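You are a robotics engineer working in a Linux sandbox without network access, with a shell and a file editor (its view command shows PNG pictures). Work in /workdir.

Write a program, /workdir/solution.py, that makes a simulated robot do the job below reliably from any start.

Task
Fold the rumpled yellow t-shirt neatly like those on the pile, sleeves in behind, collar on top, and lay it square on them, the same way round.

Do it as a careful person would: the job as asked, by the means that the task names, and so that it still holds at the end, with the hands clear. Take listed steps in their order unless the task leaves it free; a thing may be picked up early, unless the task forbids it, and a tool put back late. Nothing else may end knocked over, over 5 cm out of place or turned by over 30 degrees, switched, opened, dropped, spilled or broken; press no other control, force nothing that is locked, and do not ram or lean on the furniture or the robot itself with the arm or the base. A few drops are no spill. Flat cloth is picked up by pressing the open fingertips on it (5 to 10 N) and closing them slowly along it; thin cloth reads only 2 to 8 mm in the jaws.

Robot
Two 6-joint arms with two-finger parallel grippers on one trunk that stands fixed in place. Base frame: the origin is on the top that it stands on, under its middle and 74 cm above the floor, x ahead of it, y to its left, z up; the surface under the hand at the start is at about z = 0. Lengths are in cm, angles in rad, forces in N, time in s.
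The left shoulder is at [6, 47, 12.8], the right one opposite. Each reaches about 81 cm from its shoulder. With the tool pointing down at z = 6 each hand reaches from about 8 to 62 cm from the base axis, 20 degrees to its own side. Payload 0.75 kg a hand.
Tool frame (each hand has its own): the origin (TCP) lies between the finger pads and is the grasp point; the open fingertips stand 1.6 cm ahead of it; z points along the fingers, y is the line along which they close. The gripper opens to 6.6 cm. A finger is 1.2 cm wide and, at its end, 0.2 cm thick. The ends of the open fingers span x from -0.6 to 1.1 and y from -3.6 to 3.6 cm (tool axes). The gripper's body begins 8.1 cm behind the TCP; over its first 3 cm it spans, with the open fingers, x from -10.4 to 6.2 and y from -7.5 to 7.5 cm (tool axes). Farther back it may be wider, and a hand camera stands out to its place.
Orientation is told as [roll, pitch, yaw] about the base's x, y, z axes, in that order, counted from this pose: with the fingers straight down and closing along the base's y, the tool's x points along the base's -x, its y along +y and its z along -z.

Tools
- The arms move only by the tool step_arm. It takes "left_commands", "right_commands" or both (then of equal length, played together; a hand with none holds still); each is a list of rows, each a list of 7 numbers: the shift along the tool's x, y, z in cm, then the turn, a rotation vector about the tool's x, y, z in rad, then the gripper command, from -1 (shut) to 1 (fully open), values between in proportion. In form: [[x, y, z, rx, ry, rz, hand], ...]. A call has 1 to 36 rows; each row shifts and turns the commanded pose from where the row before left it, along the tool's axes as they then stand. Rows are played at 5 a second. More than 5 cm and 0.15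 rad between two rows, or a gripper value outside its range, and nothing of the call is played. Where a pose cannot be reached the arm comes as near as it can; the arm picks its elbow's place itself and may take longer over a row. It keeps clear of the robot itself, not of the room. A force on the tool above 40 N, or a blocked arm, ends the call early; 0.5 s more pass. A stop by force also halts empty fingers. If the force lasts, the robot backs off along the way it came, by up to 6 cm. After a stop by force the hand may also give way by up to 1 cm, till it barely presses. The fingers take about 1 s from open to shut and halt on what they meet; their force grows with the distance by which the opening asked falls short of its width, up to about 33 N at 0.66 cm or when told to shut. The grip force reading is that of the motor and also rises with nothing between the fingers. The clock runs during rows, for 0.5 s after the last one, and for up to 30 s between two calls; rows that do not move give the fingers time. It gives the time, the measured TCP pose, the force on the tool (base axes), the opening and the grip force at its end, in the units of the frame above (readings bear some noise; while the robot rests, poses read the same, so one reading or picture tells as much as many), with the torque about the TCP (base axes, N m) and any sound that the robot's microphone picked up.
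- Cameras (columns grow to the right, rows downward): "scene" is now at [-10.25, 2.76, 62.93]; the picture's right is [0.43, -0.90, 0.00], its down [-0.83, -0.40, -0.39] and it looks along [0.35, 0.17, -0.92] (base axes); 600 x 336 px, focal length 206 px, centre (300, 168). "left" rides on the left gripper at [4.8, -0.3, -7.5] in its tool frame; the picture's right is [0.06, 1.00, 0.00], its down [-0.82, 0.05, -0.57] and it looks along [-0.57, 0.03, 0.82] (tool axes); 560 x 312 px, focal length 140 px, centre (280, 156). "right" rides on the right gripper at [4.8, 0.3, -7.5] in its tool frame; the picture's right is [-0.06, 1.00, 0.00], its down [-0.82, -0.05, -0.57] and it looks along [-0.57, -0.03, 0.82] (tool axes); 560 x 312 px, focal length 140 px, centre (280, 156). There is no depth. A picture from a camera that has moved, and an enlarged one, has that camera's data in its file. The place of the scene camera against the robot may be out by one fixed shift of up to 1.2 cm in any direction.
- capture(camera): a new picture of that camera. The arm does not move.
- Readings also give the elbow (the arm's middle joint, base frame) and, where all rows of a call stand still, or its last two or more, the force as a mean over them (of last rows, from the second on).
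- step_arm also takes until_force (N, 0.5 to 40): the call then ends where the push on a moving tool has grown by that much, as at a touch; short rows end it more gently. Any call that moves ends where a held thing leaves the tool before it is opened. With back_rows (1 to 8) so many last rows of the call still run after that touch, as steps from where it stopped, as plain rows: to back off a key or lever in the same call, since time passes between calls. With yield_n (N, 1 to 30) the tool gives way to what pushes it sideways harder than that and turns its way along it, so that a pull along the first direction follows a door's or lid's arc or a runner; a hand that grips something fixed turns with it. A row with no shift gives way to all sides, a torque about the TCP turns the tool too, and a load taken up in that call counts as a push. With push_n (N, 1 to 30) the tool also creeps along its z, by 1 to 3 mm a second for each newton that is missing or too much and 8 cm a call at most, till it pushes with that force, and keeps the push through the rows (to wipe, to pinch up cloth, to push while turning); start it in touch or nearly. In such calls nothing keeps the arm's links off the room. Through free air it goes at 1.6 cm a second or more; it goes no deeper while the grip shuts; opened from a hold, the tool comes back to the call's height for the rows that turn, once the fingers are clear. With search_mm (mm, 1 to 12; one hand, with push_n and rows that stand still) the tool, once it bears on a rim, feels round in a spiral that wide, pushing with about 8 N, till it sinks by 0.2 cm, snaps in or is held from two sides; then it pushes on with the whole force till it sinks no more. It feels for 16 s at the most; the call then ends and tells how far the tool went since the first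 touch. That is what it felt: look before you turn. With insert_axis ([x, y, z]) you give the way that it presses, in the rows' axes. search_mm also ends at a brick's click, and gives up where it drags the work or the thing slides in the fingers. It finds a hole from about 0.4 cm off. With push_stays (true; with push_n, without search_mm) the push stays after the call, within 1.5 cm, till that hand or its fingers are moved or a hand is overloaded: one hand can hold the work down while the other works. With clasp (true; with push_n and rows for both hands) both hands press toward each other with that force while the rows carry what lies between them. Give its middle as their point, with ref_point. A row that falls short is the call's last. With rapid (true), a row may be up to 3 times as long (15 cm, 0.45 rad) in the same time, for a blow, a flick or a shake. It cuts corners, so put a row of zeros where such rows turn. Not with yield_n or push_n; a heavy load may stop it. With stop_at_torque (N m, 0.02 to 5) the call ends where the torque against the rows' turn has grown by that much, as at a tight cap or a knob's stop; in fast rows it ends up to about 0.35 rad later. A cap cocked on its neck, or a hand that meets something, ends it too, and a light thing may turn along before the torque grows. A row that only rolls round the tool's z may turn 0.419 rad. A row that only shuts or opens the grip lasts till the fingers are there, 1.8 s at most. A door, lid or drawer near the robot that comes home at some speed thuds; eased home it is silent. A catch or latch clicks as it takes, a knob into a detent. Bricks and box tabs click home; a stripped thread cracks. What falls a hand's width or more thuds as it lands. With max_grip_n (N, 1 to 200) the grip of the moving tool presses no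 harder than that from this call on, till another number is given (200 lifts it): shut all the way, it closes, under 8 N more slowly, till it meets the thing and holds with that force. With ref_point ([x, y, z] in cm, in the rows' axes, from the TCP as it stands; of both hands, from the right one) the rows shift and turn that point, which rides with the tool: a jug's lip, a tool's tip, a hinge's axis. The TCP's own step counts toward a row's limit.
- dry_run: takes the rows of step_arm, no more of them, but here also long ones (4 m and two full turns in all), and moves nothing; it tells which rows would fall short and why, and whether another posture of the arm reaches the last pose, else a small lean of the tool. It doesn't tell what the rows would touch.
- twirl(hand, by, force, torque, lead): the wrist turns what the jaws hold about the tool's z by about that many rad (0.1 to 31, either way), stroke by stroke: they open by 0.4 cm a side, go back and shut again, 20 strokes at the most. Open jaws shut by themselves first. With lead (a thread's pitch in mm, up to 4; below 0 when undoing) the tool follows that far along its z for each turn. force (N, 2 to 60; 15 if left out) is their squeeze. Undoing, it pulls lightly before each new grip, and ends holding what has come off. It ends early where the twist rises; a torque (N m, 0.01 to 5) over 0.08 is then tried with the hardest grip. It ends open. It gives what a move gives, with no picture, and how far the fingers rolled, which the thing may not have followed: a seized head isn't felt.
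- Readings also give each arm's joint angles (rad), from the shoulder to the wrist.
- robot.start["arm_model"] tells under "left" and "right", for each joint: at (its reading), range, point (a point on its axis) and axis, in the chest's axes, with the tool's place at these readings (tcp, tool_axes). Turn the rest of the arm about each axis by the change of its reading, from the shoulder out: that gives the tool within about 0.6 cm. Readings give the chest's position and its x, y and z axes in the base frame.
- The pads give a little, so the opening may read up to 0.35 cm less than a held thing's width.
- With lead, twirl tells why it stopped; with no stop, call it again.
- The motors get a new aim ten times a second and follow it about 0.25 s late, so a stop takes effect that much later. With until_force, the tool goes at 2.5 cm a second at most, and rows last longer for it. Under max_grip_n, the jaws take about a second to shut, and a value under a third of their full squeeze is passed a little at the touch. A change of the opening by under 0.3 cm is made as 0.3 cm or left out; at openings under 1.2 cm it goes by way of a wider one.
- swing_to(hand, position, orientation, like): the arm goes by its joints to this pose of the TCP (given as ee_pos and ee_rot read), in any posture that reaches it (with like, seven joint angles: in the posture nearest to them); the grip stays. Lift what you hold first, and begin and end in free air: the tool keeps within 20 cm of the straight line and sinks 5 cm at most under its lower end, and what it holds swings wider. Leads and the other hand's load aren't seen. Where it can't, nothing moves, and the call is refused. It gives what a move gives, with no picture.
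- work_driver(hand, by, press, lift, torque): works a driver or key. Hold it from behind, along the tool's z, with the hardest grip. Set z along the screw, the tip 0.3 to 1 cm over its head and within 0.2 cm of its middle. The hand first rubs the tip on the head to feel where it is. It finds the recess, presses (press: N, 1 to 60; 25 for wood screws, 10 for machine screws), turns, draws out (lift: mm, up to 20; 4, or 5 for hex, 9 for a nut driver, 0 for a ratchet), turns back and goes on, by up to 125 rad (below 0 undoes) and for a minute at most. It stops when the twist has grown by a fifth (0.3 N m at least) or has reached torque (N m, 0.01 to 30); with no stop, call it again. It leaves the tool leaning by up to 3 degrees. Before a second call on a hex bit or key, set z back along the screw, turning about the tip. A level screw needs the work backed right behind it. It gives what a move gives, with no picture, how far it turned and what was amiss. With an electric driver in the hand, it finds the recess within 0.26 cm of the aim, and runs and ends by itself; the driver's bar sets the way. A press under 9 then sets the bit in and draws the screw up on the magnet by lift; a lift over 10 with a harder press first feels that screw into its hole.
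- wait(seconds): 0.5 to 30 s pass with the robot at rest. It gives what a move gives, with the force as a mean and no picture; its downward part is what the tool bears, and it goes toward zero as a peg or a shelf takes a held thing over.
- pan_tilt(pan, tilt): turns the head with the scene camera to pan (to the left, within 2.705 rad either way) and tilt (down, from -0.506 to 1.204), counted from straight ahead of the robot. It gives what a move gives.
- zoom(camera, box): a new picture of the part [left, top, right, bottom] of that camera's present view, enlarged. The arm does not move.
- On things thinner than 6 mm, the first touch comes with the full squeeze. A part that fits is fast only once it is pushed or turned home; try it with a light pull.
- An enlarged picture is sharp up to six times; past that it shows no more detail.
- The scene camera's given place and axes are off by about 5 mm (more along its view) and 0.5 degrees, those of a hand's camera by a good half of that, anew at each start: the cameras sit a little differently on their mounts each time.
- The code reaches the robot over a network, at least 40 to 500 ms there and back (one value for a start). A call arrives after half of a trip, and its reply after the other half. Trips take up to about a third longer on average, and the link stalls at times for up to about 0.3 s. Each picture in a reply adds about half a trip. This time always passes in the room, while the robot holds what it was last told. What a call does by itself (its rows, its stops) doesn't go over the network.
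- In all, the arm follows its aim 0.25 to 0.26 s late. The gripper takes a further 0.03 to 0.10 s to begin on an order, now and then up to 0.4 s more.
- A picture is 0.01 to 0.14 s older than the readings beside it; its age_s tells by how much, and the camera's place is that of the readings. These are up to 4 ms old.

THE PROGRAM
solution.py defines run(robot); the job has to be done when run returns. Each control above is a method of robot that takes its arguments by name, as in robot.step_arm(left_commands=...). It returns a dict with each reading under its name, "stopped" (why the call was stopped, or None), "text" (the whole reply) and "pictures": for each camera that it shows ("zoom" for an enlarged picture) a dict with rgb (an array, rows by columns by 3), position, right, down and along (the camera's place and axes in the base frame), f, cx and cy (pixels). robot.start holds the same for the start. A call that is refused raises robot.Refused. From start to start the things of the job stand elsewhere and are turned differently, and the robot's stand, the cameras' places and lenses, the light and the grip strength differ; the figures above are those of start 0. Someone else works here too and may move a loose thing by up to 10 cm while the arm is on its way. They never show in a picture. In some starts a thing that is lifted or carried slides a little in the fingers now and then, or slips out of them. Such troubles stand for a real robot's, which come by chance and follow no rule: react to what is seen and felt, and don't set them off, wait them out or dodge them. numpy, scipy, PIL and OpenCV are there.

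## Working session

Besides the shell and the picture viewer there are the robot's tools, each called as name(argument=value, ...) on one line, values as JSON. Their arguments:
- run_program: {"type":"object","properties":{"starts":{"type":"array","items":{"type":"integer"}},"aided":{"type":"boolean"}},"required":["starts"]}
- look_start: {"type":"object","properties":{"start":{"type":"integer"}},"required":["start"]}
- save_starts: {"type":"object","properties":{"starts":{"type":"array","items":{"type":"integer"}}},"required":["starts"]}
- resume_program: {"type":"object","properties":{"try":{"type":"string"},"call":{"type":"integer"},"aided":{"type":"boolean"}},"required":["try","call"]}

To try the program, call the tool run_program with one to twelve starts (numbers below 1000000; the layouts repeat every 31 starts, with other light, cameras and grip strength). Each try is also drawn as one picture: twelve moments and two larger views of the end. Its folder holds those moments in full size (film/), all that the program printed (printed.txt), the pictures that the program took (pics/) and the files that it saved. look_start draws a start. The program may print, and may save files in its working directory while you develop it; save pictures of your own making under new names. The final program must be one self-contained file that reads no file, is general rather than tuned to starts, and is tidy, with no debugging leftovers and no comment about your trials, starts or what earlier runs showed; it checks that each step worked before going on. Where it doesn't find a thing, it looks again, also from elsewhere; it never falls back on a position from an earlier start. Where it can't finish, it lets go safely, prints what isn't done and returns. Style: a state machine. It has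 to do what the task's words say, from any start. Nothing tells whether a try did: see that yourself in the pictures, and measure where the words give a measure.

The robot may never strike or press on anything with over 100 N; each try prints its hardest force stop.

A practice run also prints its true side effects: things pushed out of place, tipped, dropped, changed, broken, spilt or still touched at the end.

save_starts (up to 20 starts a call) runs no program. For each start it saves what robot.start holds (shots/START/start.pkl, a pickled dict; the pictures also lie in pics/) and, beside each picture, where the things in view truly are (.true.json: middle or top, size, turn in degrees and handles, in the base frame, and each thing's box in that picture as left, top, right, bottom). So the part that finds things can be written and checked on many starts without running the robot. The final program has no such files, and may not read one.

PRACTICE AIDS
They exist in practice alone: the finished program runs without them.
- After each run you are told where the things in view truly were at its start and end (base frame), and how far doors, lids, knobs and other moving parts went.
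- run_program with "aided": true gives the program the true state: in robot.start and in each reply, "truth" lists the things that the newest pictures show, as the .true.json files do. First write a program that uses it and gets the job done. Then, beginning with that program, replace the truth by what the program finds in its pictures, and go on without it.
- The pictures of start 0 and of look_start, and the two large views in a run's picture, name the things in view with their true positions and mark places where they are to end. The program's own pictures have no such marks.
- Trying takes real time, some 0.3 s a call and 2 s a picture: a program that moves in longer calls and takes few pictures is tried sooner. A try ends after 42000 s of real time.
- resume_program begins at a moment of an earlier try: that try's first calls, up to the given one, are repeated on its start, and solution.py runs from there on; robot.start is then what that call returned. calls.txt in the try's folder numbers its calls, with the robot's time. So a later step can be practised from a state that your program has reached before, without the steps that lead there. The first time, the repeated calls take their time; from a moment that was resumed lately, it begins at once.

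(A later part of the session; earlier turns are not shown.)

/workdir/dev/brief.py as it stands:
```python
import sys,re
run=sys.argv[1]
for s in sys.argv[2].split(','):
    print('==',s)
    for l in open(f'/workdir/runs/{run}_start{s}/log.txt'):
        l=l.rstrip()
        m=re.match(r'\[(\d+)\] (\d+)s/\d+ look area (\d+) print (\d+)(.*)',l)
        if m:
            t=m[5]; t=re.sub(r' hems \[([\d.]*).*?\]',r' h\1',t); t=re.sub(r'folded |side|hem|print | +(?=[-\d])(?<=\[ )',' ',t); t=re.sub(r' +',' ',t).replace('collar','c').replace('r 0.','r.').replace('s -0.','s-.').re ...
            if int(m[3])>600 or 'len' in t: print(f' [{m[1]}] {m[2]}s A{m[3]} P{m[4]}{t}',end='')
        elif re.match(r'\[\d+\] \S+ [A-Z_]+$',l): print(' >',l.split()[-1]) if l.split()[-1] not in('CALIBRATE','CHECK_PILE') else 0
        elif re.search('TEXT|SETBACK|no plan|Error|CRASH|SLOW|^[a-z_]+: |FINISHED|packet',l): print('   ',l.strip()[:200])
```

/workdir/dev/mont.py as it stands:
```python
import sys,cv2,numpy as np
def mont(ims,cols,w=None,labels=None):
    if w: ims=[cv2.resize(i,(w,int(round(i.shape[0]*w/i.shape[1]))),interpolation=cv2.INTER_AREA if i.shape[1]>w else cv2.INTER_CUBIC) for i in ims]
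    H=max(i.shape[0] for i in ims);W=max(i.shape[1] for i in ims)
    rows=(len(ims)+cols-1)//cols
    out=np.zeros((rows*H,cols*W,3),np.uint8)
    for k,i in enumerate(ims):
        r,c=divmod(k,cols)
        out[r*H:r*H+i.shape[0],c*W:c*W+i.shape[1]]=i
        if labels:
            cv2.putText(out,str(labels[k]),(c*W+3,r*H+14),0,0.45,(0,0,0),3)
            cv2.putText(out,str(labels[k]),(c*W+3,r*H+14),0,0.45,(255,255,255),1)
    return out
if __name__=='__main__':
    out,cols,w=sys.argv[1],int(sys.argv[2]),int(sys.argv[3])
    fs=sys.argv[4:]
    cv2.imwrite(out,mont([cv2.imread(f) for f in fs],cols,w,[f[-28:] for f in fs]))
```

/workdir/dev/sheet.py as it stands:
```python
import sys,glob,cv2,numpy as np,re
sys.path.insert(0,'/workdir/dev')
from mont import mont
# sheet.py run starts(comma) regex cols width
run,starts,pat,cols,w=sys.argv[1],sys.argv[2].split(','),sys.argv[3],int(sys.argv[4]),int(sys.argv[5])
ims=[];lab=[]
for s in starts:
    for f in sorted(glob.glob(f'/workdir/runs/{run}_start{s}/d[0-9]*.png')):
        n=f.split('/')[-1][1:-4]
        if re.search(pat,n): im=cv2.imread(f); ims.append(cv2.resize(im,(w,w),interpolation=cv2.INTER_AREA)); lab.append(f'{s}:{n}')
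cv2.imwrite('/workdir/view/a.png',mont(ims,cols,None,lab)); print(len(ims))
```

```bash
cd /workdir; python dev/brief.py 030 12,74,35,50,57,56,36,45,60,55,40,46 | cut -c1-230; grep "END pile" runs/030_start*/log.txt | cut -c6-; python dev/sheet.py 030 12,74,35,50,57,40,46,36,45,60,55 'end' 4 400
```

```text
== 12
 > SHAKE_OUT
 [36] 60s A935 P14 c 0.19 h10.9 > LAY_BY_SHOULDERS
 [52] 91s A1379 P57 c 0.11 h4.5 | () len 42.5 top 1.3 (r.50 s-.05) -1(14.1..15.8 r.24 b 0.3) 1(16.4..15.4 r.07 b 0.1) [ 1.6 -15.6] wr 17 > FOLD_SIDES
 [70] 124s A661 P59 | (-1, 1) len 43.2 top 1.3 (r.04 s-.10) -1(9.5..7.7 r.45 b 1.3) 1(7.5..5.7 r.35 b 0.2) [ 0.6 -14.9] wr 9 > LAY_ON_PILE
    TEXT 77 stopped in row 7 (left hand): the held thing left the tool; the commanded pose is now the measured one
    SETBACK [77] 137s/2280 l [30.1 14.2  0.4] w2.33 q[ 1.   0.2  2.1 -0.1  0.6  1.9] | r [ 33.  -46.9  24.4] w1.55 q[-0.  -0.3  1.8  0.   1.7  0.9]
    lay_on_pile: a move was stopped: stopped in row 7 (left hand): the held thing left the tool; the commanded pose is now the measured one
 > RECOVER
 [87] 149s A657 P59 | (-1, 1) len 42.8 top 1.3 (r.04 s-.10) -1(9.8..7.9 r.46 b 1.2) 1(7.5..5.5 r.37 b 0.3) [ 0.5 -14.8] wr 7 > LAY_ON_PILE
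 > GIVE_UP
    FINISHED [125] 209s/4076 setbacks 1
== 74
 > SHAKE_OUT
 [36] 66s A950 P18 c 0.16 h10.1 > LAY_BY_SHOULDERS
 [52] 100s A1287 P56 c 0.13 h3.5 | () len 42.2 top 1.7 (r.37 s-.03) -1(18.4..14.8 r.36 b 0.5) 1(16.3..15.2 r.04 b 0.1) [ 1.3 -14.8] wr 24 > FOLD_SIDES
 [70] 138s A642 P61 | (-1, 1) len 42.9 top 1.7 (r.08 s-.01) -1(9.2..6.5 r.34 b 0.8) 1(8.2..5.5 r.23 b 0.3) [ 0.7 -14.7] wr 10 > LAY_ON_PILE
    TEXT 78 stopped in row 3 (left hand): the held thing left the tool; the commanded pose is now the measured one
    SETBACK [78] 155s/2569 l [30.5 14.3  0.4] w1.02 q[0.9 0.2 2.2 0.1 0.4 1.4] | r [ 32.9 -47.   24.1] w1.50 q[-0.  -0.3  1.8  0.   1.6  0.9]
    lay_on_pile: a move was stopped: stopped in row 3 (left hand): the held thing left the tool; the commanded pose is now the measured one
 > RECOVER
 [88] 168s A636 P60 | (-1, 1) len 42.5 top 1.6 (r.08 s-.05) -1(9.3..6.6 r.65 b 1.0) 1(8.3..5.6 r.31 b 0.4) [ 0.9 -14.5] wr 8 > LAY_ON_PILE
 > GIVE_UP
    FINISHED [126] 237s/4536 setbacks 1
== 35
 > SHAKE_OUT
 [42] 65s A1010 P22 c 0.12 h13.0 > LAY_BY_SHOULDERS
 [58] 94s A1387 P59 c 0.30 h0.4 | () len 41.8 top 1.3 (r.16 s.06) -1(16.9..15.3 r.05 b 0.1) 1(14.4..15.8 r.05 b 0.2) [ 0.7 -13.5] wr 0 > FOLD_SIDES
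 [82] 135s A565 P57 | (1, -1) len 41.7 top 2.2 (r.07 s.10) -1(8.4..6.3 r.25 b 0.4) 1(6.8..4.8 r.31 b 1.2) [ 0.2 -11.9] wr 0 > LAY_ON_PILE
 > DONE
    FINISHED [122] 194s/4139 setbacks 0
== 50
 > SHAKE_OUT
 [37] 58s A930 P15 c 0.12 h12.2 > LAY_BY_SHOULDERS
 [53] 88s A1366 P60 c 0.06 h0.3 | () len 42.0 top 1.1 (r.22 s-.01) -1(16.7..15.4 r.06 b 0.2) 1(15.4..15.7 r.04 b 0.1) [ -0.7 -13.4] wr 6 > FOLD_SIDES
 [74] 127s A628 P62 | (-1, 1) len 42.9 top 1.1 (r.09 s-.05) -1(8.4..6.2 r.33 b 0.8) 1(8.1..6.0 r.18 b 0.1) [ -0.5 -13.4] wr 0 > LAY_ON_PILE
 > DONE
    TEXT 112 right hand out of reach, approached as far as the arm can: row 9 (row 9: joint 5 at its end (1 is at the shoulder); short by 0.3 cm and 0.122 rad)
    TEXT 113 right hand out of reach, approached as far as the arm can: row 1 (row 1: joint 5 at its end (1 is at the shoulder); short by 0.5 cm and 0.14 rad)
    TEXT 114 right hand out of reach, approached as far as the arm can: row 1 (row 1: joint 5 at its end (1 is at the shoulder); short by 0.8 cm and 0.14 rad)
    TEXT 115 right hand out of reach, approached as far as the arm can: row 1 (row 1: joint 5 at its end (1 is at the shoulder); short by 0.8 cm and 0.14 rad)
    TEXT 116 right hand out of reach, approached as far as the arm can: row 1 (row 1: joint 5 at its end (1 is at the shoulder); short by 1.1 cm and 0.14 rad)
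    FINISHED [116] 185s/3871 setbacks 0
== 57
 > SHAKE_OUT
 [37] 58s A966 P19 c 0.31 h13.4 > LAY_BY_SHOULDERS
 [52] 88s A1258 P58 c 0.31 h3.8 | () len 41.6 top 1.8 (r.45 s-.01) -1(12.8..15.8 r.28 b 0.2) 1(19.0..14.3 r.35 b 0.7) [ 0.5 -12.3] wr 7 > FOLD_SIDES
 [70] 120s A617 P58 | (1, -1) len 42.6 top 1.3 (r.08 s.07) -1(7.5..5.3 r.25 b 0.4) 1(9.1..6.9 r.17 b 0.4) [ 0.6 -12.5] wr 0 > LAY_ON_PILE
    TEXT 87 stopped in row 3 (right hand): the held thing left the tool; the commanded pose is now the measured one
    SETBACK [87] 148s/2738 l [31.9  5.8  0.7] w0.45 q[ 0.8  0.6  1.5  0.6  1.2 -0.4] | r [25.   0.2  0.5] w0.99 q[ 1.3  0.5  1.7 -0.4  0.7  2.5]
    lay_on_pile: a move was stopped: stopped in row 3 (right hand): the held thing left the tool; the commanded pose is now the measured one
 > RECOVER
 [97] 161s A595 P56 | (1, -1) len 41.7 top 1.3 (r.06 s.08) -1(7.4..5.1 r.22 b 0.3) 1(9.2..7.0 r.46 b 0.4) [ 0.8 -12.4] wr 1 > LAY_ON_PILE
    TEXT 110 stopped in row 7 (right hand): the held thing left the tool; the commanded pose is now the measured one
    SETBACK [110] 186s/3697 l [31.6  5.4  0.7] w0.45 q[ 0.8  0.6  1.4  0.6  1.2 -0.4] | r [25.4  0.4  0.5] w2.14 q[ 1.2  0.5  1.5 -0.2  0.9  2.2]
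    lay_on_pile: a move was stopped: stopped in row 7 (right hand): the held thing left the tool; the commanded pose is now the measured one
 > RECOVER
 [120] 198s A594 P57 | (1, -1) len 41.5 top 1.4 (r.07 s.07) -1(7.1..4.8 r.19 b 0.3) 1(9.5..7.2 r.40 b 0.3) [ 0.9 -12.4] wr 2 > LAY_ON_PILE
 > DONE
    TEXT 157 right hand out of reach, approached as far as the arm can: row 3 (row 3: joint 5 at its end (1 is at the shoulder); short by 0.5 cm and 0.122 rad)
    TEXT 158 right hand out of reach, approached as far as the arm can: row 1 (row 1: joint 5 at its end (1 is at the shoulder); short by 1.0 cm and 0.14 rad)
    TEXT 159 right hand out of reach, approached as far as the arm can: row 1 (row 1: joint 5 at its end (1 is at the shoulder); short by 1.1 cm and 0.14 rad)
    TEXT 160 right hand out of reach, approached as far as the arm can: row 1 (row 1: joint 5 at its end (1 is at the shoulder); short by 1.4 cm and 0.14 rad)
    TEXT 161 right hand out of reach, approached as far as the arm can: row 1 (row 1: joint 5 at its end (1 is at the shoulder); short by 1.7 cm and 0.14 rad)
    FINISHED [161] 257s/5519 setbacks 2
== 56
 > SHAKE_OUT
 [37] 54s A973 P15 c 0.10 h11.3 > LAY_BY_SHOULDERS
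 [67] 101s A1365 P60 c 0.22 h0.8 | () len 42.6 top 1.2 (r.15 s-.05) -1(16.2..15.9 r.07 b 0.2) 1(16.7..15.8 r.08 b 0.1) [ -0.2 -14.2] wr 4 > FOLD_SIDES
 [85] 132s A624 P63 | (1, -1) len 43.1 top 1.1 (r.05 s.02) -1(8.3..5.1 r.17 b 0.2) 1(9.0..5.8 r.29 b 0.7) [ -0.2 -14. ] wr 0 > LAY_ON_PILE
    TEXT 92 stopped in row 3 (left hand): the held thing left the tool; the commanded pose is now the measured one
    SETBACK [92] 144s/2633 l [31.  13.9  0.8] w0.80 q[0.8 0.2 2.2 0.8 0.3 0.3] | r [ 32.8 -47.   23.9] w1.52 q[-0.  -0.3  1.8  0.   1.6  1.1]
    lay_on_pile: a move was stopped: stopped in row 3 (left hand): the held thing left the tool; the commanded pose is now the measured one
 > RECOVER
 [102] 154s A614 P58 | (1, -1) len 42.1 top 1.2 (r.06 s-.01) -1(7.9..4.5 r.22 b 0.3) 1(9.7..6.4 r.07 b 0.2) [ 0.4 -13.7] wr 0 > LAY_ON_PILE
    TEXT 117 stopped in row 3 (right hand): the held thing left the tool; the commanded pose is now the measured one
    SETBACK [117] 178s/3388 l [31.2 13.3  0.7] w0.48 q[0.8 0.2 2.2 0.8 0.3 0.3] | r [33.1  6.  -0.1] w1.20 q[1.  0.8 1.2 0.5 0.9 0.4]
    lay_on_pile: a move was stopped: stopped in row 3 (right hand): the held thing left the tool; the commanded pose is now the measured one
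 > RECOVER
 [127] 189s A608 P55 | (1, -1) len 41.7 top 1.2 (r.04 s-.01) -1(7.9..4.5 r.33 b 0.5) 1(9.7..6.3 r.10 b 0.2) [ 0.6 -13.6] wr 0 > LAY_ON_PILE
    TEXT 141 stopped in row 3 (right hand): the held thing left the tool; the commanded pose is now the measured one
    SETBACK [141] 213s/4358 l [31.3 13.2  0.8] w0.36 q[0.8 0.2 2.2 0.9 0.3 0.3] | r [33.   6.3 -0. ] w1.24 q[1.  0.8 1.2 0.5 0.9 0.4]
    lay_on_pile: a move was stopped: stopped in row 3 (right hand): the held thing left the tool; the commanded pose is now the measured one
 > GIVE_UP
    FINISHED [149] 224s/4558 setbacks 3
== 36
 > SHAKE_OUT
 [37] 55s A928 P12 c 0.15 h13.7 > LAY_BY_SHOULDERS
 [53] 83s A1378 P59 c 0.20 h0.4 | () len 42.3 top 1.6 (r.17 s-.02) -1(15.7..15.5 r.10 b 0.2) 1(15.3..15.5 r.09 b 0.2) [ 1. -14.8] wr 3 > FOLD_SIDES
 [71] 113s A601 P59 | (1, -1) len 42.1 top 1.8 (r.03 s-.04) -1(9.0..6.4 r.29 b 0.5) 1(7.5..4.8 r.28 b 0.7) [ 0.4 -12.9] wr 0 > FOLD_IN_HALF
    packet State.LAY_ON_PILE stay 0.1 {'left': (1.8, array([-3.,  0.])), 'right': (4.4, array([3. , 0.6]))}
 [85] 137s A349 P62 | (1, -1) len 21.2 top 1.6 (r.07 s.01) -1(10.2..7.0 r.11 b 0.2) 1(7.1..3.9 r.14 b 0.4) [ 0. -12.7] wr 0 > LAY_ON_PILE
 > GIVE_UP
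    TEXT 125 right hand out of reach, approached as far as the arm can: row 1 (row 1: the arm can't take that pose from this posture; short by 0.8 cm and 0.122 rad)
    TEXT 126 right hand out of reach, approached as far as the arm can: row 1 (row 1: joint 5 at its end (1 is at the shoulder); short by 1.4 cm and 0.14 rad)
    TEXT 127 right hand out of reach, approached as far as the arm can: row 1 (row 1: joint 5 at its end (1 is at the shoulder); short by 2.0 cm and 0.14 rad)
    TEXT 128 right hand out of reach, approached as far as the arm can: row 1 (row 1: joint 5 at its end (1 is at the shoulder); short by 2.8 cm and 0.14 rad)
    TEXT 129 right hand out of reach, approached as far as the arm can: row 1 (row 1: joint 5 at its end (1 is at the shoulder); short by 3.5 cm and 0.14 rad)
    FINISHED [129] 195s/4752 setbacks 0
== 45
 > SHAKE_OUT
 [36] 63s A874 P2 c 0.09 h16.5 > LAY_BY_SHOULDERS
 [51] 94s A1331 P61 c 0.30 h0.4 | () len 41.4 top 1.5 (r.14 s-.01) -1(16.9..15.4 r.06 b 0.1) 1(15.3..15.8 r.09 b 0.3) [ 0.1 -13.6] wr 1 > FOLD_SIDES
 [69] 127s A624 P65 | (-1, 1) len 42.1 top 1.3 (r.04 s-.03) -1(9.0..6.5 r.36 b 1.3) 1(7.8..5.2 r.14 b 0.3) [ -0.4 -13.3] wr 0 > FOLD_IN_HALF
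    packet State.LAY_ON_PILE stay 0.0 {'left': (1.8, array([-3.,  0.])), 'right': (1.8, array([3., 0.]))}
 [83] 155s A363 P70 | (-1, 1) len 21.9 top 1.4 (r.20 s.00) -1(9.3..5.4 r.14 b 0.4) 1(8.6..4.6 r.06 b 0.1) [ -0.1 -12.9] wr 0 > LAY_ON_PILE
    packet State.LAY_ON_PILE stay 0.0 {'left': (1.8, array([-3. ,  0.6])), 'right': (1.8, array([3., 0.]))}
 [98] 179s A354 P68 | (-1, 1) len 21.5 top 1.6 (r.15 s-.02) -1(9.5..4.5 r.29 b 1.1) 1(8.5..3.5 r.06 b 0.1) [ -0.4 -12.8] wr 0 > LAY_ON_PILE
 > DONE
    FINISHED [138] 241s/5542 setbacks 0
== 60
 > SHAKE_OUT
 [37] 72s A922 P10 c 0.09 h14.6 > LAY_BY_SHOULDERS
 [52] 106s A1332 P59 c 0.26 h0.7 | () len 42.0 top 1.3 (r.09 s.05) -1(16.8..15.0 r.12 b 0.2) 1(13.7..15.6 r.10 b 0.2) [ 0.4 -13.2] wr 1 > FOLD_SIDES
 [70] 143s A604 P58 | (1, -1) len 41.8 top 3.0 (r.41 s.10) -1(7.3..5.5 r.23 b 0.2) 1(8.8..7.0 r.23 b 0.6) [ -0.1 -11.2] wr 0 > FOLD_IN_HALF
    packet State.LAY_ON_PILE stay 0.0 {'left': (2.2, array([-3. ,  1.8])), 'right': (3.1, array([3., 0.]))}
 [85] 175s A353 P61 | (1, -1) len 22.3 top 1.9 (r.07 s-.10) -1(7.2..6.1 r.07 b 0.1) 1(8.8..7.7 r.20 b 0.5) [ -0.2 -12.6] wr 0 > LAY_ON_PILE
 > DONE
    TEXT 125 right hand out of reach, approached as far as the arm can: row 9 (row 9: joint 5 at its end (1 is at the shoulder); short by 0.4 cm and 0.14 rad)
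    TEXT 126 right hand out of reach, approached as far as the arm can: row 1 (row 1: joint 5 at its end (1 is at the shoulder); short by 0.8 cm and 0.14 rad)
    TEXT 127 right hand out of reach, approached as far as the arm can: row 1 (row 1: joint 5 at its end (1 is at the shoulder); short by 0.8 cm and 0.14 rad)
    TEXT 128 right hand out of reach, approached as far as the arm can: row 1 (row 1: joint 5 at its end (1 is at the shoulder); short by 1.0 cm and 0.14 rad)
    TEXT 129 right hand out of reach, approached as far as the arm can: row 1 (row 1: joint 5 at its end (1 is at the shoulder); short by 1.2 cm and 0.14 rad)
    FINISHED [129] 258s/5756 setbacks 0
== 55
 > SHAKE_OUT
 [36] 60s A965 P18 c 0.11 h9.2 > LAY_BY_SHOULDERS
 [52] 91s A1379 P59 c 0.21 h0.5 | () len 42.4 top 1.2 (r.06 s-.03) -1(15.9..15.5 r.05 b 0.1) 1(16.1..15.4 r.09 b 0.3) [ 0.1 -13.9] wr 3 > FOLD_SIDES
 [70] 124s A617 P62 | (-1, 1) len 42.5 top 1.3 (r.04 s-.02) -1(8.3..6.3 r.47 b 1.4) 1(7.8..5.8 r.16 b 0.2) [ 0.4 -13.6] wr 0 > FOLD_IN_HALF
    packet State.LAY_ON_PILE stay 0.1 {'left': (1.8, array([-3. ,  1.2])), 'right': (2.0, array([3. , 2.4]))}
 [84] 152s A341 P67 | (-1, 1) len 21.5 top 1.0 (r.14 s.01) -1(9.7..6.1 r.19 b 0.5) 1(7.3..3.7 r.09 b 0.2) [ -0.4 -12.7] wr 0 > LAY_ON_PILE
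    TEXT 102 stopped in row 2 (right hand): the held thing left the tool; the commanded pose is now the measured one
    SETBACK [102] 183s/4126 l [10.8  6.8  0.6] w0.69 q[ 1.6  0.1  2.3 -0.9  0.3  2.9] | r [13.9 -0.1 -0.1] w1.69 q[1.2 0.4 1.9 0.8 0.6 0.2]
    lay_on_pile: a move was stopped: stopped in row 2 (right hand): the held thing left the tool; the commanded pose is now the measured one
 > RECOVER
    packet State.LAY_ON_PILE stay 0.2 {'left': (1.8, array([-3. ,  1.2])), 'right': (1.9, array([3. , 2.4]))}
 [112] 197s A337 P62 | (-1, 1) len 21.5 top 1.1 (r.09 s.01) -1(9.7..5.1 r.13 b 0.5) 1(7.4..2.8 r.14 b 0.4) [ -0.3 -12.6] wr 0 > LAY_ON_PILE
 > DONE
    TEXT 149 right hand out of reach, approached as far as the arm can: row 3 (row 3: joint 5 at its end (1 is at the shoulder); short by 0.5 cm and 0.122 rad)
    TEXT 150 right hand out of reach, approached as far as the arm can: row 1 (row 1: joint 5 at its end (1 is at the shoulder); short by 0.9 cm and 0.14 rad)
    TEXT 151 right hand out of reach, approached as far as the arm can: row 1 (row 1: joint 5 at its end (1 is at the shoulder); short by 1.2 cm and 0.14 rad)
    TEXT 152 right hand out of reach, approached as far as the arm can: row 1 (row 1: joint 5 at its end (1 is at the shoulder); short by 1.4 cm and 0.14 rad)
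    TEXT 153 right hand out of reach, approached as far as the arm can: row 1 (row 1: joint 5 at its end (1 is at the shoulder); short by 1.7 cm and 0.14 rad)
    FINISHED [153] 260s/6378 setbacks 1
== 40
 > SHAKE_OUT
 [37] 66s A986 P17 c 0.12 h9.7 > LAY_BY_SHOULDERS
 [54] 100s A1359 P60 c 0.29 h0.1 | () len 41.5 top 1.3 (r.16 s.02) -1(17.3..15.2 r.05 b 0.1) 1(15.0..15.8 r.06 b 0.1) [ 0.3 -13.3] wr 5 > FOLD_FIRST_SIDE
 [69] 133s A1117 P60 | (1,) len 42.3 top 1.2 (r.23 s.09) -1(17.8..14.8 r.05 b 0.1) 1(9.2..8.0 r.23 b 0.7) [ 0.3 -13. ] wr 0 > FOLD_SECOND_SIDE
 [83] 160s A740 P62 | (1, -1) len 42.2 top 1.7 (r.27 s.11) -1(9.1..9.0 r.39 b 1.3) 1(8.1..8.0 r.15 b 0.4) [ -0.1 -12.2] wr 0 > LAY_ON_PILE
    TEXT 91 stops so far: 1, the hardest at 48 N / stopped in row 2 (left hand): the force on the tool passed its limit at 48 N (the readings are from after the stop); the commanded pose is now the measur
    SETBACK [91] 174s/2778 l [29.2 11.4  0.3] w0.90 q[ 1.   0.3  2.  -0.   0.6  1.6] | r [ 32.8 -47.   24. ] w1.52 q[-0.  -0.3  1.8  0.   1.6  1. ]
    lay_on_pile: a move was stopped: stopped in row 2 (left hand): the force on the tool passed its limit at 48 N (the readings are from after the stop); the commanded pose is now the measured one
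 > RECOVER
    TEXT 94 stops so far: 1, the hardest at 48 N
    TEXT 96 stops so far: 1, the hardest at 48 N
    TEXT 97 stops so far: 1, the hardest at 48 N
    TEXT 99 stops so far: 1, the hardest at 48 N
 [101] 187s A733 P60 | (1, -1) len 41.5 top 1.7 (r.22 s.10) -1(9.0..8.7 r.42 b 0.9) 1(8.6..8.3 r.18 b 0.5) [ -0. -12.1] wr 0 > LAY_ON_PILE
    TEXT 102 stops so far: 1, the hardest at 48 N
    TEXT 103 stops so far: 1, the hardest at 48 N
    TEXT 104 stops so far: 1, the hardest at 48 N
    TEXT 105 stops so far: 1, the hardest at 48 N
    TEXT 106 stops so far: 1, the hardest at 48 N
    TEXT 107 stops so far: 2, the hardest at 48 N / stopped in row 6 (left hand): the force on the tool passed its limit at 40 N (the readings are from after the stop); the commanded pose is now the measu
    SETBACK [107] 200s/3030 l [28.2 12.6  0.2] w3.10 q[ 1.   0.3  1.9 -0.   0.8  1.6] | r [ 32.9 -47.2  23.7] w3.47 q[-0.  -0.3  1.8  0.   1.6  0. ]
    lay_on_pile: a move was stopped: stopped in row 6 (left hand): the force on the tool passed its limit at 40 N (the readings are from after the stop); the commanded pose is now the measured one
 > RECOVER
    TEXT 110 stops so far: 2, the hardest at 48 N
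    TEXT 112 stops so far: 2, the hardest at 48 N
    TEXT 113 stops so far: 2, the hardest at 48 N
    TEXT 115 stops so far: 2, the hardest at 48 N
 [117] 212s A736 P59 | (1, -1) len 41.4 top 1.8 (r.16 s.11) -1(8.8..8.6 r.26 b 0.5) 1(8.6..8.4 r.26 b 0.9) [ -0.1 -12.2] wr 1 > LAY_ON_PILE
    TEXT 118 stops so far: 2, the hardest at 48 N
    TEXT 119 stops so far: 2, the hardest at 48 N
    TEXT 120 stops so far: 2, the hardest at 48 N
    TEXT 121 stops so far: 2, the hardest at 48 N
    TEXT 122 stops so far: 2, the hardest at 48 N
    TEXT 123 stops so far: 2, the hardest at 48 N
    TEXT 124 stops so far: 2, the hardest at 48 N
    TEXT 125 stops so far: 2, the hardest at 48 N
    TEXT 126 stops so far: 2, the hardest at 48 N
    TEXT 127 stops so far: 2, the hardest at 48 N
    TEXT 128 stops so far: 2, the hardest at 48 N
    TEXT 129 stops so far: 2, the hardest at 48 N
    TEXT 130 stops so far: 2, the hardest at 48 N
    TEXT 131 stops so far: 2, the hardest at 48 N
    TEXT 132 stops so far: 2, the hardest at 48 N
    TEXT 133 stops so far: 2, the hardest at 48 N
    TEXT 134 stops so far: 2, the hardest at 48 N
    TEXT 137 stops so far: 2, the hardest at 48 N
    TEXT 138 stops so far: 2, the hardest at 48 N
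    TEXT 140 stops so far: 2, the hardest at 48 N
    TEXT 142 stops so far: 2, the hardest at 48 N
    TEXT 144 stops so far: 2, the hardest at 48 N
    TEXT 146 stops so far: 2, the hardest at 48 N
    TEXT 148 stops so far: 2, the hardest at 48 N
    TEXT 149 stops so far: 2, the hardest at 48 N
    TEXT 150 stops so far: 2, the hardest at 48 N
 > GIVE_UP
    TEXT 153 stops so far: 2, the hardest at 48 N
    TEXT 155 stops so far: 2, the hardest at 48 N
    FINISHED [155] 277s/4737 setbacks 2
== 46
 > SHAKE_OUT
 [37] 61s A983 P19 c 0.09 h10.8 > LAY_BY_SHOULDERS
 [53] 91s A1242 P41 c 0.13 h2.7 | () len 39.3 top 1.4 (r.15 s-.06) -1(18.2..14.0 r.08 b 0.1) 1(15.1..15.1 r.12 b 0.3) [ -1.3 -12.3] wr 56 > LAY_BY_SHOULDERS
 [68] 120s A1317 P47 c 0.31 h0.6 | () len 39.7 top 2.8 (r.16 s.05) -1(17.2..15.2 r.13 b 0.1) 1(14.3..16.1 r.05 b 0.1) [ 0.5 -11.3] wr 4 > LAY_BY_HEM
 [83] 149s A1332 P62 c 0.19 h0.7 | () len 41.4 top 1.2 (r.36 s.05) -1(16.1..15.8 r.08 b 0.1) 1(14.8..16.1 r.14 b 0.2) [ 1.1 -14. ] wr 1 > FOLD_FIRST_SIDE
 [98] 180s A1074 P62 | (1,) len 42.9 top 1.6 (r.08 s.07) -1(16.3..15.1 r.06 b 0.1) 1(8.6..6.0 r.45 b 1.2) [ 0.4 -13.5] wr 1 > FOLD_SECOND_SIDE
 [112] 204s A701 P58 | (1, -1) len 41.9 top 1.9 (r.22 s.18) -1(9.1..7.0 r.29 b 0.7) 1(9.3..7.2 r.12 b 0.2) [ 1.5 -12.6] wr 0 > LAY_ON_PILE
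    TEXT 121 stops so far: 1, the hardest at 40 N / stopped in row 3 (left hand): the force on the tool passed its limit at 40 N (the readings are from after the stop); the commanded pose is now the measu
    SETBACK [121] 218s/4046 l [29.1 14.3  0.2] w0.93 q[ 1.   0.2  2.1 -0.1  0.5  1.7] | r [ 32.7 -47.2  23.6] w1.52 q[-0.  -0.3  1.8  0.   1.6  0.8]
    lay_on_pile: a move was stopped: stopped in row 3 (left hand): the force on the tool passed its limit at 40 N (the readings are from after the stop); the commanded pose is now the measured one
 > RECOVER
    TEXT 124 stops so far: 1, the hardest at 40 N
    TEXT 126 stops so far: 1, the hardest at 40 N
    TEXT 127 stops so far: 1, the hardest at 40 N
    TEXT 129 stops so far: 1, the hardest at 40 N
 [131] 229s A696 P61 | (1, -1) len 41.5 top 2.0 (r.22 s.18) -1(8.7..6.9 r.56 b 1.1) 1(9.6..7.7 r.17 b 0.4) [ 1.5 -12.6] wr 0 > LAY_ON_PILE
    TEXT 132 stops so far: 1, the hardest at 40 N
    TEXT 133 stops so far: 1, the hardest at 40 N
    TEXT 134 stops so far: 1, the hardest at 40 N
    TEXT 135 stops so far: 1, the hardest at 40 N
    TEXT 136 stops so far: 1, the hardest at 40 N
    TEXT 137 stops so far: 1, the hardest at 40 N
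    TEXT 138 stops so far: 1, the hardest at 40 N
    TEXT 139 stops so far: 1, the hardest at 40 N
    TEXT 140 stops so far: 1, the hardest at 40 N
    TEXT 141 stops so far: 1, the hardest at 40 N
    TEXT 142 stops so far: 1, the hardest at 40 N
    TEXT 143 stops so far: 1, the hardest at 40 N
    TEXT 144 stops so far: 1, the hardest at 40 N
    TEXT 145 stops so far: 1, the hardest at 40 N
    TEXT 146 stops so far: 1, the hardest at 40 N
    TEXT 147 stops so far: 1, the hardest at 40 N
    TEXT 148 stops so far: 1, the hardest at 40 N
    TEXT 151 stops so far: 1, the hardest at 40 N
    TEXT 152 stops so far: 1, the hardest at 40 N
    TEXT 154 stops so far: 1, the hardest at 40 N
    TEXT 156 stops so far: 1, the hardest at 40 N
    TEXT 158 stops so far: 1, the hardest at 40 N
    TEXT 160 stops so far: 1, the hardest at 40 N
    TEXT 162 stops so far: 1, the hardest at 40 N
    TEXT 163 stops so far: 1, the hardest at 40 N
    TEXT 164 stops so far: 1, the hardest at 40 N
    TEXT 165 stops so far: 1, the hardest at 40 N
 > DONE
    TEXT 168 stops so far: 1, the hardest at 40 N
    TEXT 169 right hand out of reach, approached as far as the arm can: row 3 (row 3: joint 5 at its end (1 is at the shoulder); short by 0.5 cm and 0.122 rad) / stops so far: 1, the hardest at 40 N
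    TEXT 170 right hand out of reach, approached as far as the arm can: row 1 (row 1: joint 5 at its end (1 is at the shoulder); short by 1.0 cm and 0.14 rad) / stops so far: 1, the hardest at 40 N
    TEXT 171 right hand out of reach, approached as far as the arm can: row 1 (row 1: joint 5 at its end (1 is at the shoulder); short by 1.4 cm and 0.14 rad) / stops so far: 1, the hardest at 40 N
    TEXT 172 right hand out of reach, approached as far as the arm can: row 1 (row 1: joint 5 at its end (1 is at the shoulder); short by 1.4 cm and 0.14 rad) / stops so far: 1, the hardest at 40 N
    TEXT 173 right hand out of reach, approached as far as the arm can: row 1 (row 1: joint 5 at its end (1 is at the shoulder); short by 1.6 cm and 0.14 rad) / stops so far: 1, the hardest at 40 N
    FINISHED [173] 289s/5583 setbacks 1
030_start12/log.txt:   END pile [29.71, -25.75, -0.21] State.GIVE_UP [0.68, 0.48, 1.14, 0.11, 0.4]
030_start35/log.txt:   END pile [23.2, -18.51, -0.35] State.DONE [0.64, 0.53, 0.39, 0.0, 0.17]
030_start36/log.txt:   END pile [22.34, -22.12, 0.57] State.GIVE_UP False
030_start40/log.txt:   END pile [26.49, -23.45, 0.3] State.GIVE_UP [1.08, 0.29, 0.18, 0.47, 0.33]
030_start45/log.txt:   END pile [29.1, -24.58, 0.15] State.DONE [0.34, 0.02, 0.08, 0.48, 0.24]
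030_start46/log.txt:   END pile [13.42, -22.61, 0.04] State.DONE [0.55, 0.3, 0.89, 0.73, 0.47]
030_start50/log.txt:   END pile [5.16, -21.7, -0.11] State.DONE [0.37, 0.21, 0.64, 0.42, 0.75]
030_start55/log.txt:   END pile [13.45, -22.94, -0.03] State.DONE [0.39, 0.54, 0.02, 0.14, 0.04]
030_start57/log.txt:   END pile [10.08, -20.89, 0.52] State.DONE [0.74, 0.31, 0.19, 0.38, 0.45]
030_start60/log.txt:   END pile [6.06, -21.99, 0.02] State.DONE [0.42, 0.34, 0.18, 0.44, 0.62]
030_start74/log.txt:   END pile [29.64, -25.79, -0.22] State.GIVE_UP [0.84, 0.35, 1.54, 0.09, 0.7]
11
```

View /workdir/view/a.png

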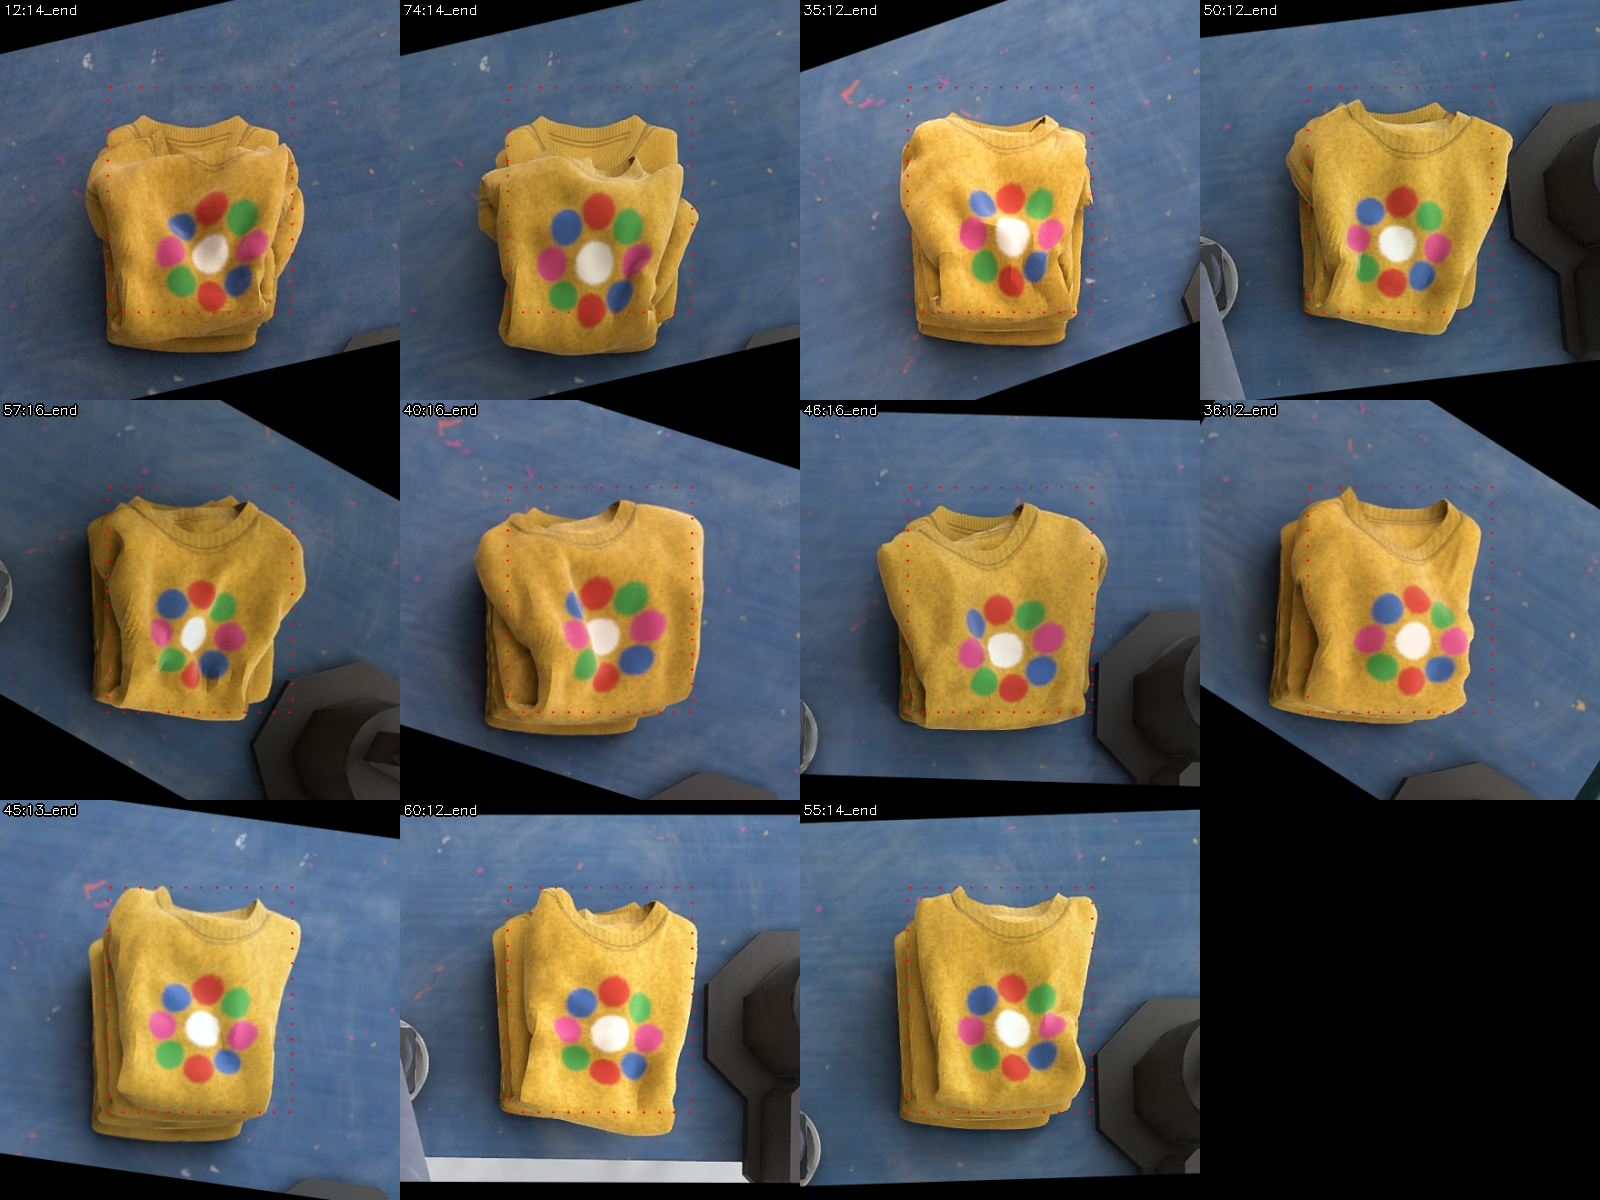

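```bash
cd /workdir; python dev/sheet.py 030 36,45,60,55 'look_fold_in|look_lay_on|side$' 7 228; for s in 36 45 60 55; do echo == $s; grep -A1 "look area.*folded (-\?1" runs/030_start$s/log.txt | grep truth | cut -c14-200;  grep -B1 "END pile" runs/030_start$s/log.txt | grep truth| cut -c14-200; done
```

```text
11
== 36
 neck (-0.5 -0.4 0.2) own (2.6 -39.0 0.2) (-4.0 -40.4 1.3) (-6.7 -6.6 0.5) (1.6 -12.8 0.1) top 3.4 open 0.41 corners (7.8 -1.5 0.8) (-7.9 -1.0 1.2) (-5.4 -42.2 1.4) (4.9 -42.0 0.6)
 neck (-1.1 0.3 0.2) own (1.4 -14.3 0.1) (-4.6 -16.2 0.8) (-8.0 -5.5 1.1) (0.4 -8.8 0.1) top 4.8 open 0.25 corners (7.1 -1.3 0.8) (-9.7 -0.6 0.9) (-9.0 -20.7 0.7) (5.7 -20.4 1.6)
 neck (-0.5 10.0 6.4) own (1.7 4.6 6.9) (-2.5 -2.4 6.9) (-7.6 5.2 8.0) (0.9 2.6 7.1) top 11.0 open 0.24 corners (7.8 7.7 7.7) (-9.0 9.7 6.8) (-9.0 -10.0 6.5) (5.2 -10.7 8.6)
== 45
 neck (-1.0 -0.2 0.2) own (2.1 -40.4 0.6) (-5.6 -40.3 0.1) (-8.0 -6.2 0.3) (1.4 -5.0 1.1) top 2.9 open 0.43 corners (7.9 -0.3 0.7) (-9.3 -1.0 1.8) (-6.9 -41.7 0.7) (4.2 -42.3 1.3)
 neck (0.2 -0.0 0.2) own (2.2 -11.4 0.5) (-4.3 -7.7 0.1) (-6.2 -5.3 0.1) (2.9 -4.7 1.3) top 4.3 open 0.25 corners (8.9 -0.8 1.1) (-8.2 0.4 1.9) (-7.8 -20.4 1.2) (6.6 -21.2 1.7)
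 neck (0.0 -0.1 0.2) own (1.9 -11.3 0.5) (-4.5 -7.4 0.1) (-6.3 -5.0 0.1) (2.7 -4.7 1.2) top 4.3 open 0.25 corners (8.9 -1.0 1.0) (-8.3 0.6 1.8) (-8.6 -19.5 1.8) (6.0 -21.3 2.1)
 neck (1.4 10.1 6.4) own (3.6 6.4 6.8) (0.6 8.3 6.7) (-4.9 7.0 7.3) (3.8 6.8 8.7) top 10.0 open 0.25 corners (10.9 8.3 6.8) (-7.1 11.4 7.9) (-8.4 -8.9 8.6) (6.4 -10.9 8.4)
== 60
 neck (-0.5 -0.4 0.2) own (2.9 -39.4 0.2) (-1.1 -38.8 0.9) (-4.5 -6.5 1.5) (7.1 -10.8 0.1) top 3.3 open 0.41 corners (-3.8 2.1 1.0) (-4.4 -41.0 1.2) (7.1 -41.4 1.2) (9.0 -1.4 0.3)
 neck (-1.3 -0.5 0.2) own (3.1 -11.1 0.1) (-0.0 -10.0 0.7) (-5.0 -6.6 1.7) (7.3 -7.9 0.1) top 4.7 open 0.25 corners (-4.9 1.7 1.1) (-6.5 -21.3 2.1) (8.0 -22.6 1.9) (8.9 -1.4 0.9)
 neck (-0.4 9.1 6.4) own (1.1 4.7 6.9) (0.2 1.9 6.7) (-4.7 5.4 8.7) (6.9 3.0 7.3) top 10.2 open 0.25 corners (-6.1 11.0 7.5) (-8.5 -10.1 9.3) (6.3 -13.3 8.7) (9.9 7.5 6.9)
== 55
 neck (0.3 -0.4 0.2) own (1.7 -41.2 0.7) (-4.9 -40.5 0.1) (-8.8 -6.4 0.1) (3.8 -5.9 1.4) top 2.7 open 0.42 corners (8.1 -0.2 0.8) (-8.6 -1.3 0.9) (-6.4 -41.9 1.3) (5.3 -42.1 0.6)
 neck (0.0 0.0 0.2) own (-0.5 -10.2 0.6) (-5.0 -5.9 0.1) (-8.1 -4.8 0.1) (3.6 -5.2 1.2) top 4.1 open 0.24 corners (7.6 -0.0 1.6) (-8.9 -0.3 0.8) (-8.5 -20.7 1.5) (5.1 -20.9 2.1)
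 neck (0.2 -0.1 0.2) own (-0.3 -10.1 0.6) (-4.9 -5.9 0.1) (-7.9 -4.8 0.1) (3.9 -5.2 1.1) top 4.2 open 0.24 corners (7.7 -0.2 1.7) (-8.7 -0.2 0.9) (-8.3 -20.2 2.4) (5.6 -20.6 1.0)
 neck (1.5 10.3 6.5) own (2.0 7.5 6.7) (0.6 8.5 6.7) (-5.1 8.0 7.1) (5.8 5.3 9.2) top 10.7 open 0.23 corners (-7.4 10.8 7.0) (-6.5 -9.7 8.4) (7.3 -9.5 8.4) (10.3 9.6 6.8)
```

View /workdir/view/a.png

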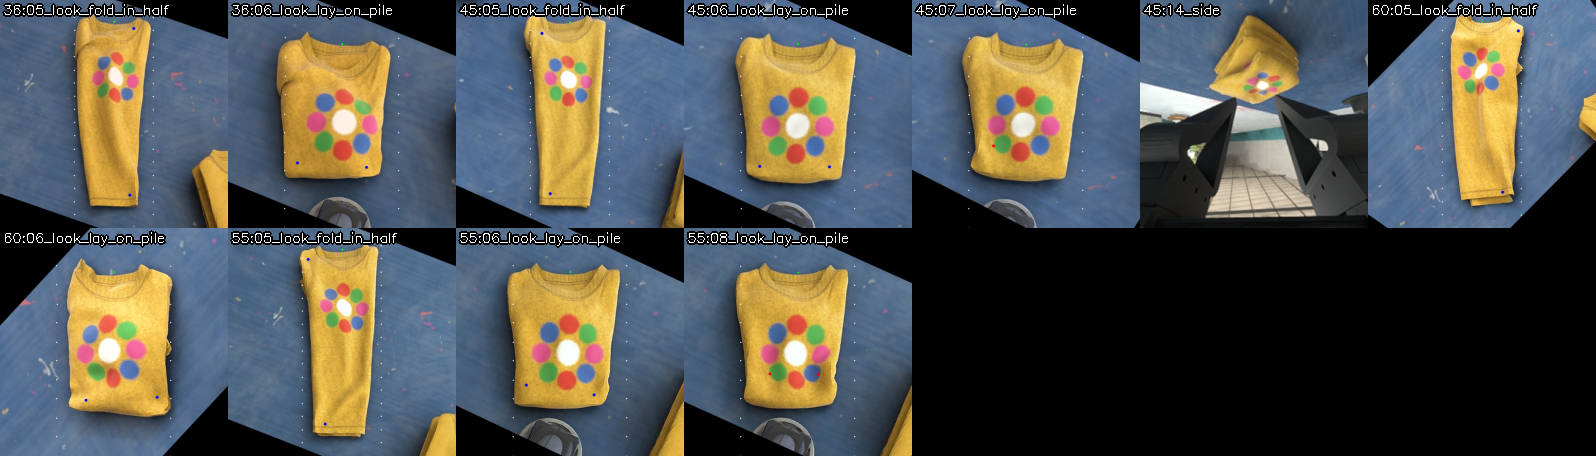

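```bash
cd /workdir; cp -r src old/src030
for s in 36 45 60 55; do echo == $s; awk '/FOLD_SIDES/{f=1} f' runs/030_start$s/log.txt | grep "press\|laid" | cut -c6-200 | sed 's/ e\[[^]]*\]//g; s/z\(-\?[0-9.]*\) F/\1:/g'; done; grep -h "press" runs/030_start{12,74,35,50,57,56,40,46}/log.txt | grep -c "W.*W.*W.*W"
```

```text
== 36
press l r=66 tilt=35 2.8:3>0.8:11>0.7:10 W0.48>1.0:-5 W0.40 10s
press r r=55 tilt=10 2.6:3>0.3:10>0.3:10 W0.40>1.1:-4 W0.36 10s
laid [63] 102s/1909 l err[-0.   0.3  0.2] w0.40 | r err[ 0.4 -0.1 -0.4] w0.36
laid [66] 106s/2035 l err[0.1 0.  0.1] w0.40 | r err[0.1 0.  0.2] w0.36
press l r=38 tilt=35 3.3:3>0.8:11>0.8:10 W0.68>2.5:-5 W0.64 11s
press r r=60 tilt=35 3.1:1>0.5:8>0.4:11 W0.44>0.9:-6 W0.40 11s
laid [80] 131s/2543 l err[ 0.4  0.2 -0.2] w0.68 | r err[0.3 0.1 1.1] w0.36
press l r=39 tilt=32 4.6:2>3.1:3>1.2:4>1.2:22>1.2:13>1.4:11>1.2:6 W0.76 17s
press r r=50 tilt=32 4.8:3>3.3:2>1.1:4>0.9:14>0.9:14>1.1:9>0.6:6 W0.84 13s
laid [117] 180s/4563 l err[ 0.7  0.1 -0.1] w0.68 | r err[ 0.  -0.1  0.2] w0.80
== 45
press l r=56 tilt=10 3.4:4>0.3:13>0.2:9 W0.44>1.1:-5 W0.41 11s
press r r=58 tilt=20 3.7:3>0.2:12>0.2:10 W0.63>1.6:-4 W0.30 11s
laid [61] 114s/2049 l err[ 0.1 -0.  -0.6] w0.41 | r err[ 0.1 -0.1  0.2] w0.30
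laid [64] 120s/2231 l err[-0.  -0.2  0.1] w0.41 | r err[0.4 0.  0. ] w0.30
press l r=39 tilt=35 3.6:4>0.4:8>0.5:10 W0.44>2.7:-5 W0.41 13s
press r r=61 tilt=35 4.0:3>0.7:10>0.6:10 W0.52>2.1:-5 W0.52 13s
laid [78] 148s/2807 l err[ 0.   0.4 -0.4] w0.41 | r err[-0.   0.5  0.9] w0.48
press l r=40 tilt=32 5.1:4>3.7:4>1.2:4>0.8:10>0.9:12>0.5:5>0.4:6 W0.48 17s
press l r=41 tilt=32 5.1:3>3.6:3>1.3:4>0.8:4>0.9:20>0.8:14>0.5:4>0.3:5 W0.81 18s
press r r=49 tilt=32 5.5:4>4.0:4>0.9:6>0.9:16>0.9:9>0.6:6>0.4:4 W0.74 15s
laid [130] 227s/5383 l err[0.1 0.1 0.3] w0.59 | r err[ 0.2 -0.   0.1] w0.67
== 60
press r r=50 tilt=0 3.1:2>0.2:8>0.1:10 W0.59>1.4:-4 W0.25 12s
press l r=38 tilt=0 3.2:3>0.1:10>0.0:10 W0.42>1.9:-6 W0.38 12s
laid [62] 130s/2148 r err[ 0.  -0.3 -0.7] w0.25 | l err[ 0.  -0.   0.6] w0.38
laid [65] 136s/2334 r err[-0.1  0.  -0.5] w0.25 | l err[ 0.1  0.1 -0.1] w0.40
press l r=52 tilt=20 3.4:2>-0.0:4>-0.1:12>-0.2:8 W0.63>1.0:-5 W0.50 15s
press r r=50 tilt=35 3.2:4>0.5:9>0.5:10>0.4:10 W0.46>1.7:-5 W0.36 15s
laid [80] 167s/2923 l err[ 0.1 -0.1  0.7] w0.48 | r err[ 0.2 -0.1 -0.2] w0.36
press l r=33 tilt=32 5.3:3>3.7:3>1.2:4>0.8:3>0.8:16>0.8:11>0.5:7>0.2:4 W0.73 24s
press r r=60 tilt=32 4.4:3>2.9:2>1.0:6>1.0:16>0.8:6>0.6:8 W0.86 19s
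laid [118] 238s/5593 l err[-0.  -0.   1.3] w0.63 | r err[ 0.1 -0.2 -0.4] w0.71
== 55
press l r=58 tilt=15 3.0:3>0.4:10>0.3:8 W0.55>1.2:-4 W0.34 11s
press r r=60 tilt=35 2.4:2>0.2:8>0.2:10 W0.36>0.4:-4 W0.36 11s
laid [62] 112s/2037 l err[ 0.  0. -0.] w0.32 | r err[ 0.1 -0.1  0.4] w0.34
laid [65] 118s/2201 l err[ 0.1 -0.   0.3] w0.34 | r err[ 0.3  0.1 -0.1] w0.34
press l r=39 tilt=35 3.5:3>0.6:9>0.6:7 W0.64>2.7:-5 W0.48 13s
press r r=60 tilt=35 3.0:2>0.2:7>0.0:9 W0.42>0.8:-4 W0.42 13s
laid [79] 145s/2774 l err[ 0.3  0.2 -0.2] w0.48 | r err[-0.4 -0.2  0.6] w0.41
press l r=41 tilt=32 5.2:3>3.7:3>1.1:3>0.9:16>0.9:10>0.7:6>0.6:5 W0.69 16s
press r r=48 tilt=32 4.7:2>3.2:2>1.0:3>0.4:10>0.4:13>0.3:4 15s
press l r=41 tilt=32 5.1:3>3.5:4>1.1:4>1.0:15>1.0:11>0.7:5>0.5:6 W0.63 15s
press r r=49 tilt=32 4.6:2>3.0:2>1.0:3>0.5:12>0.5:11>0.2:4>-0.1:5 W0.71 15s
laid [141] 241s/6196 l err[ 0.4 -0.  -1.3] w0.59 | r err[0.1 0.1 0.1] w0.66
5
```

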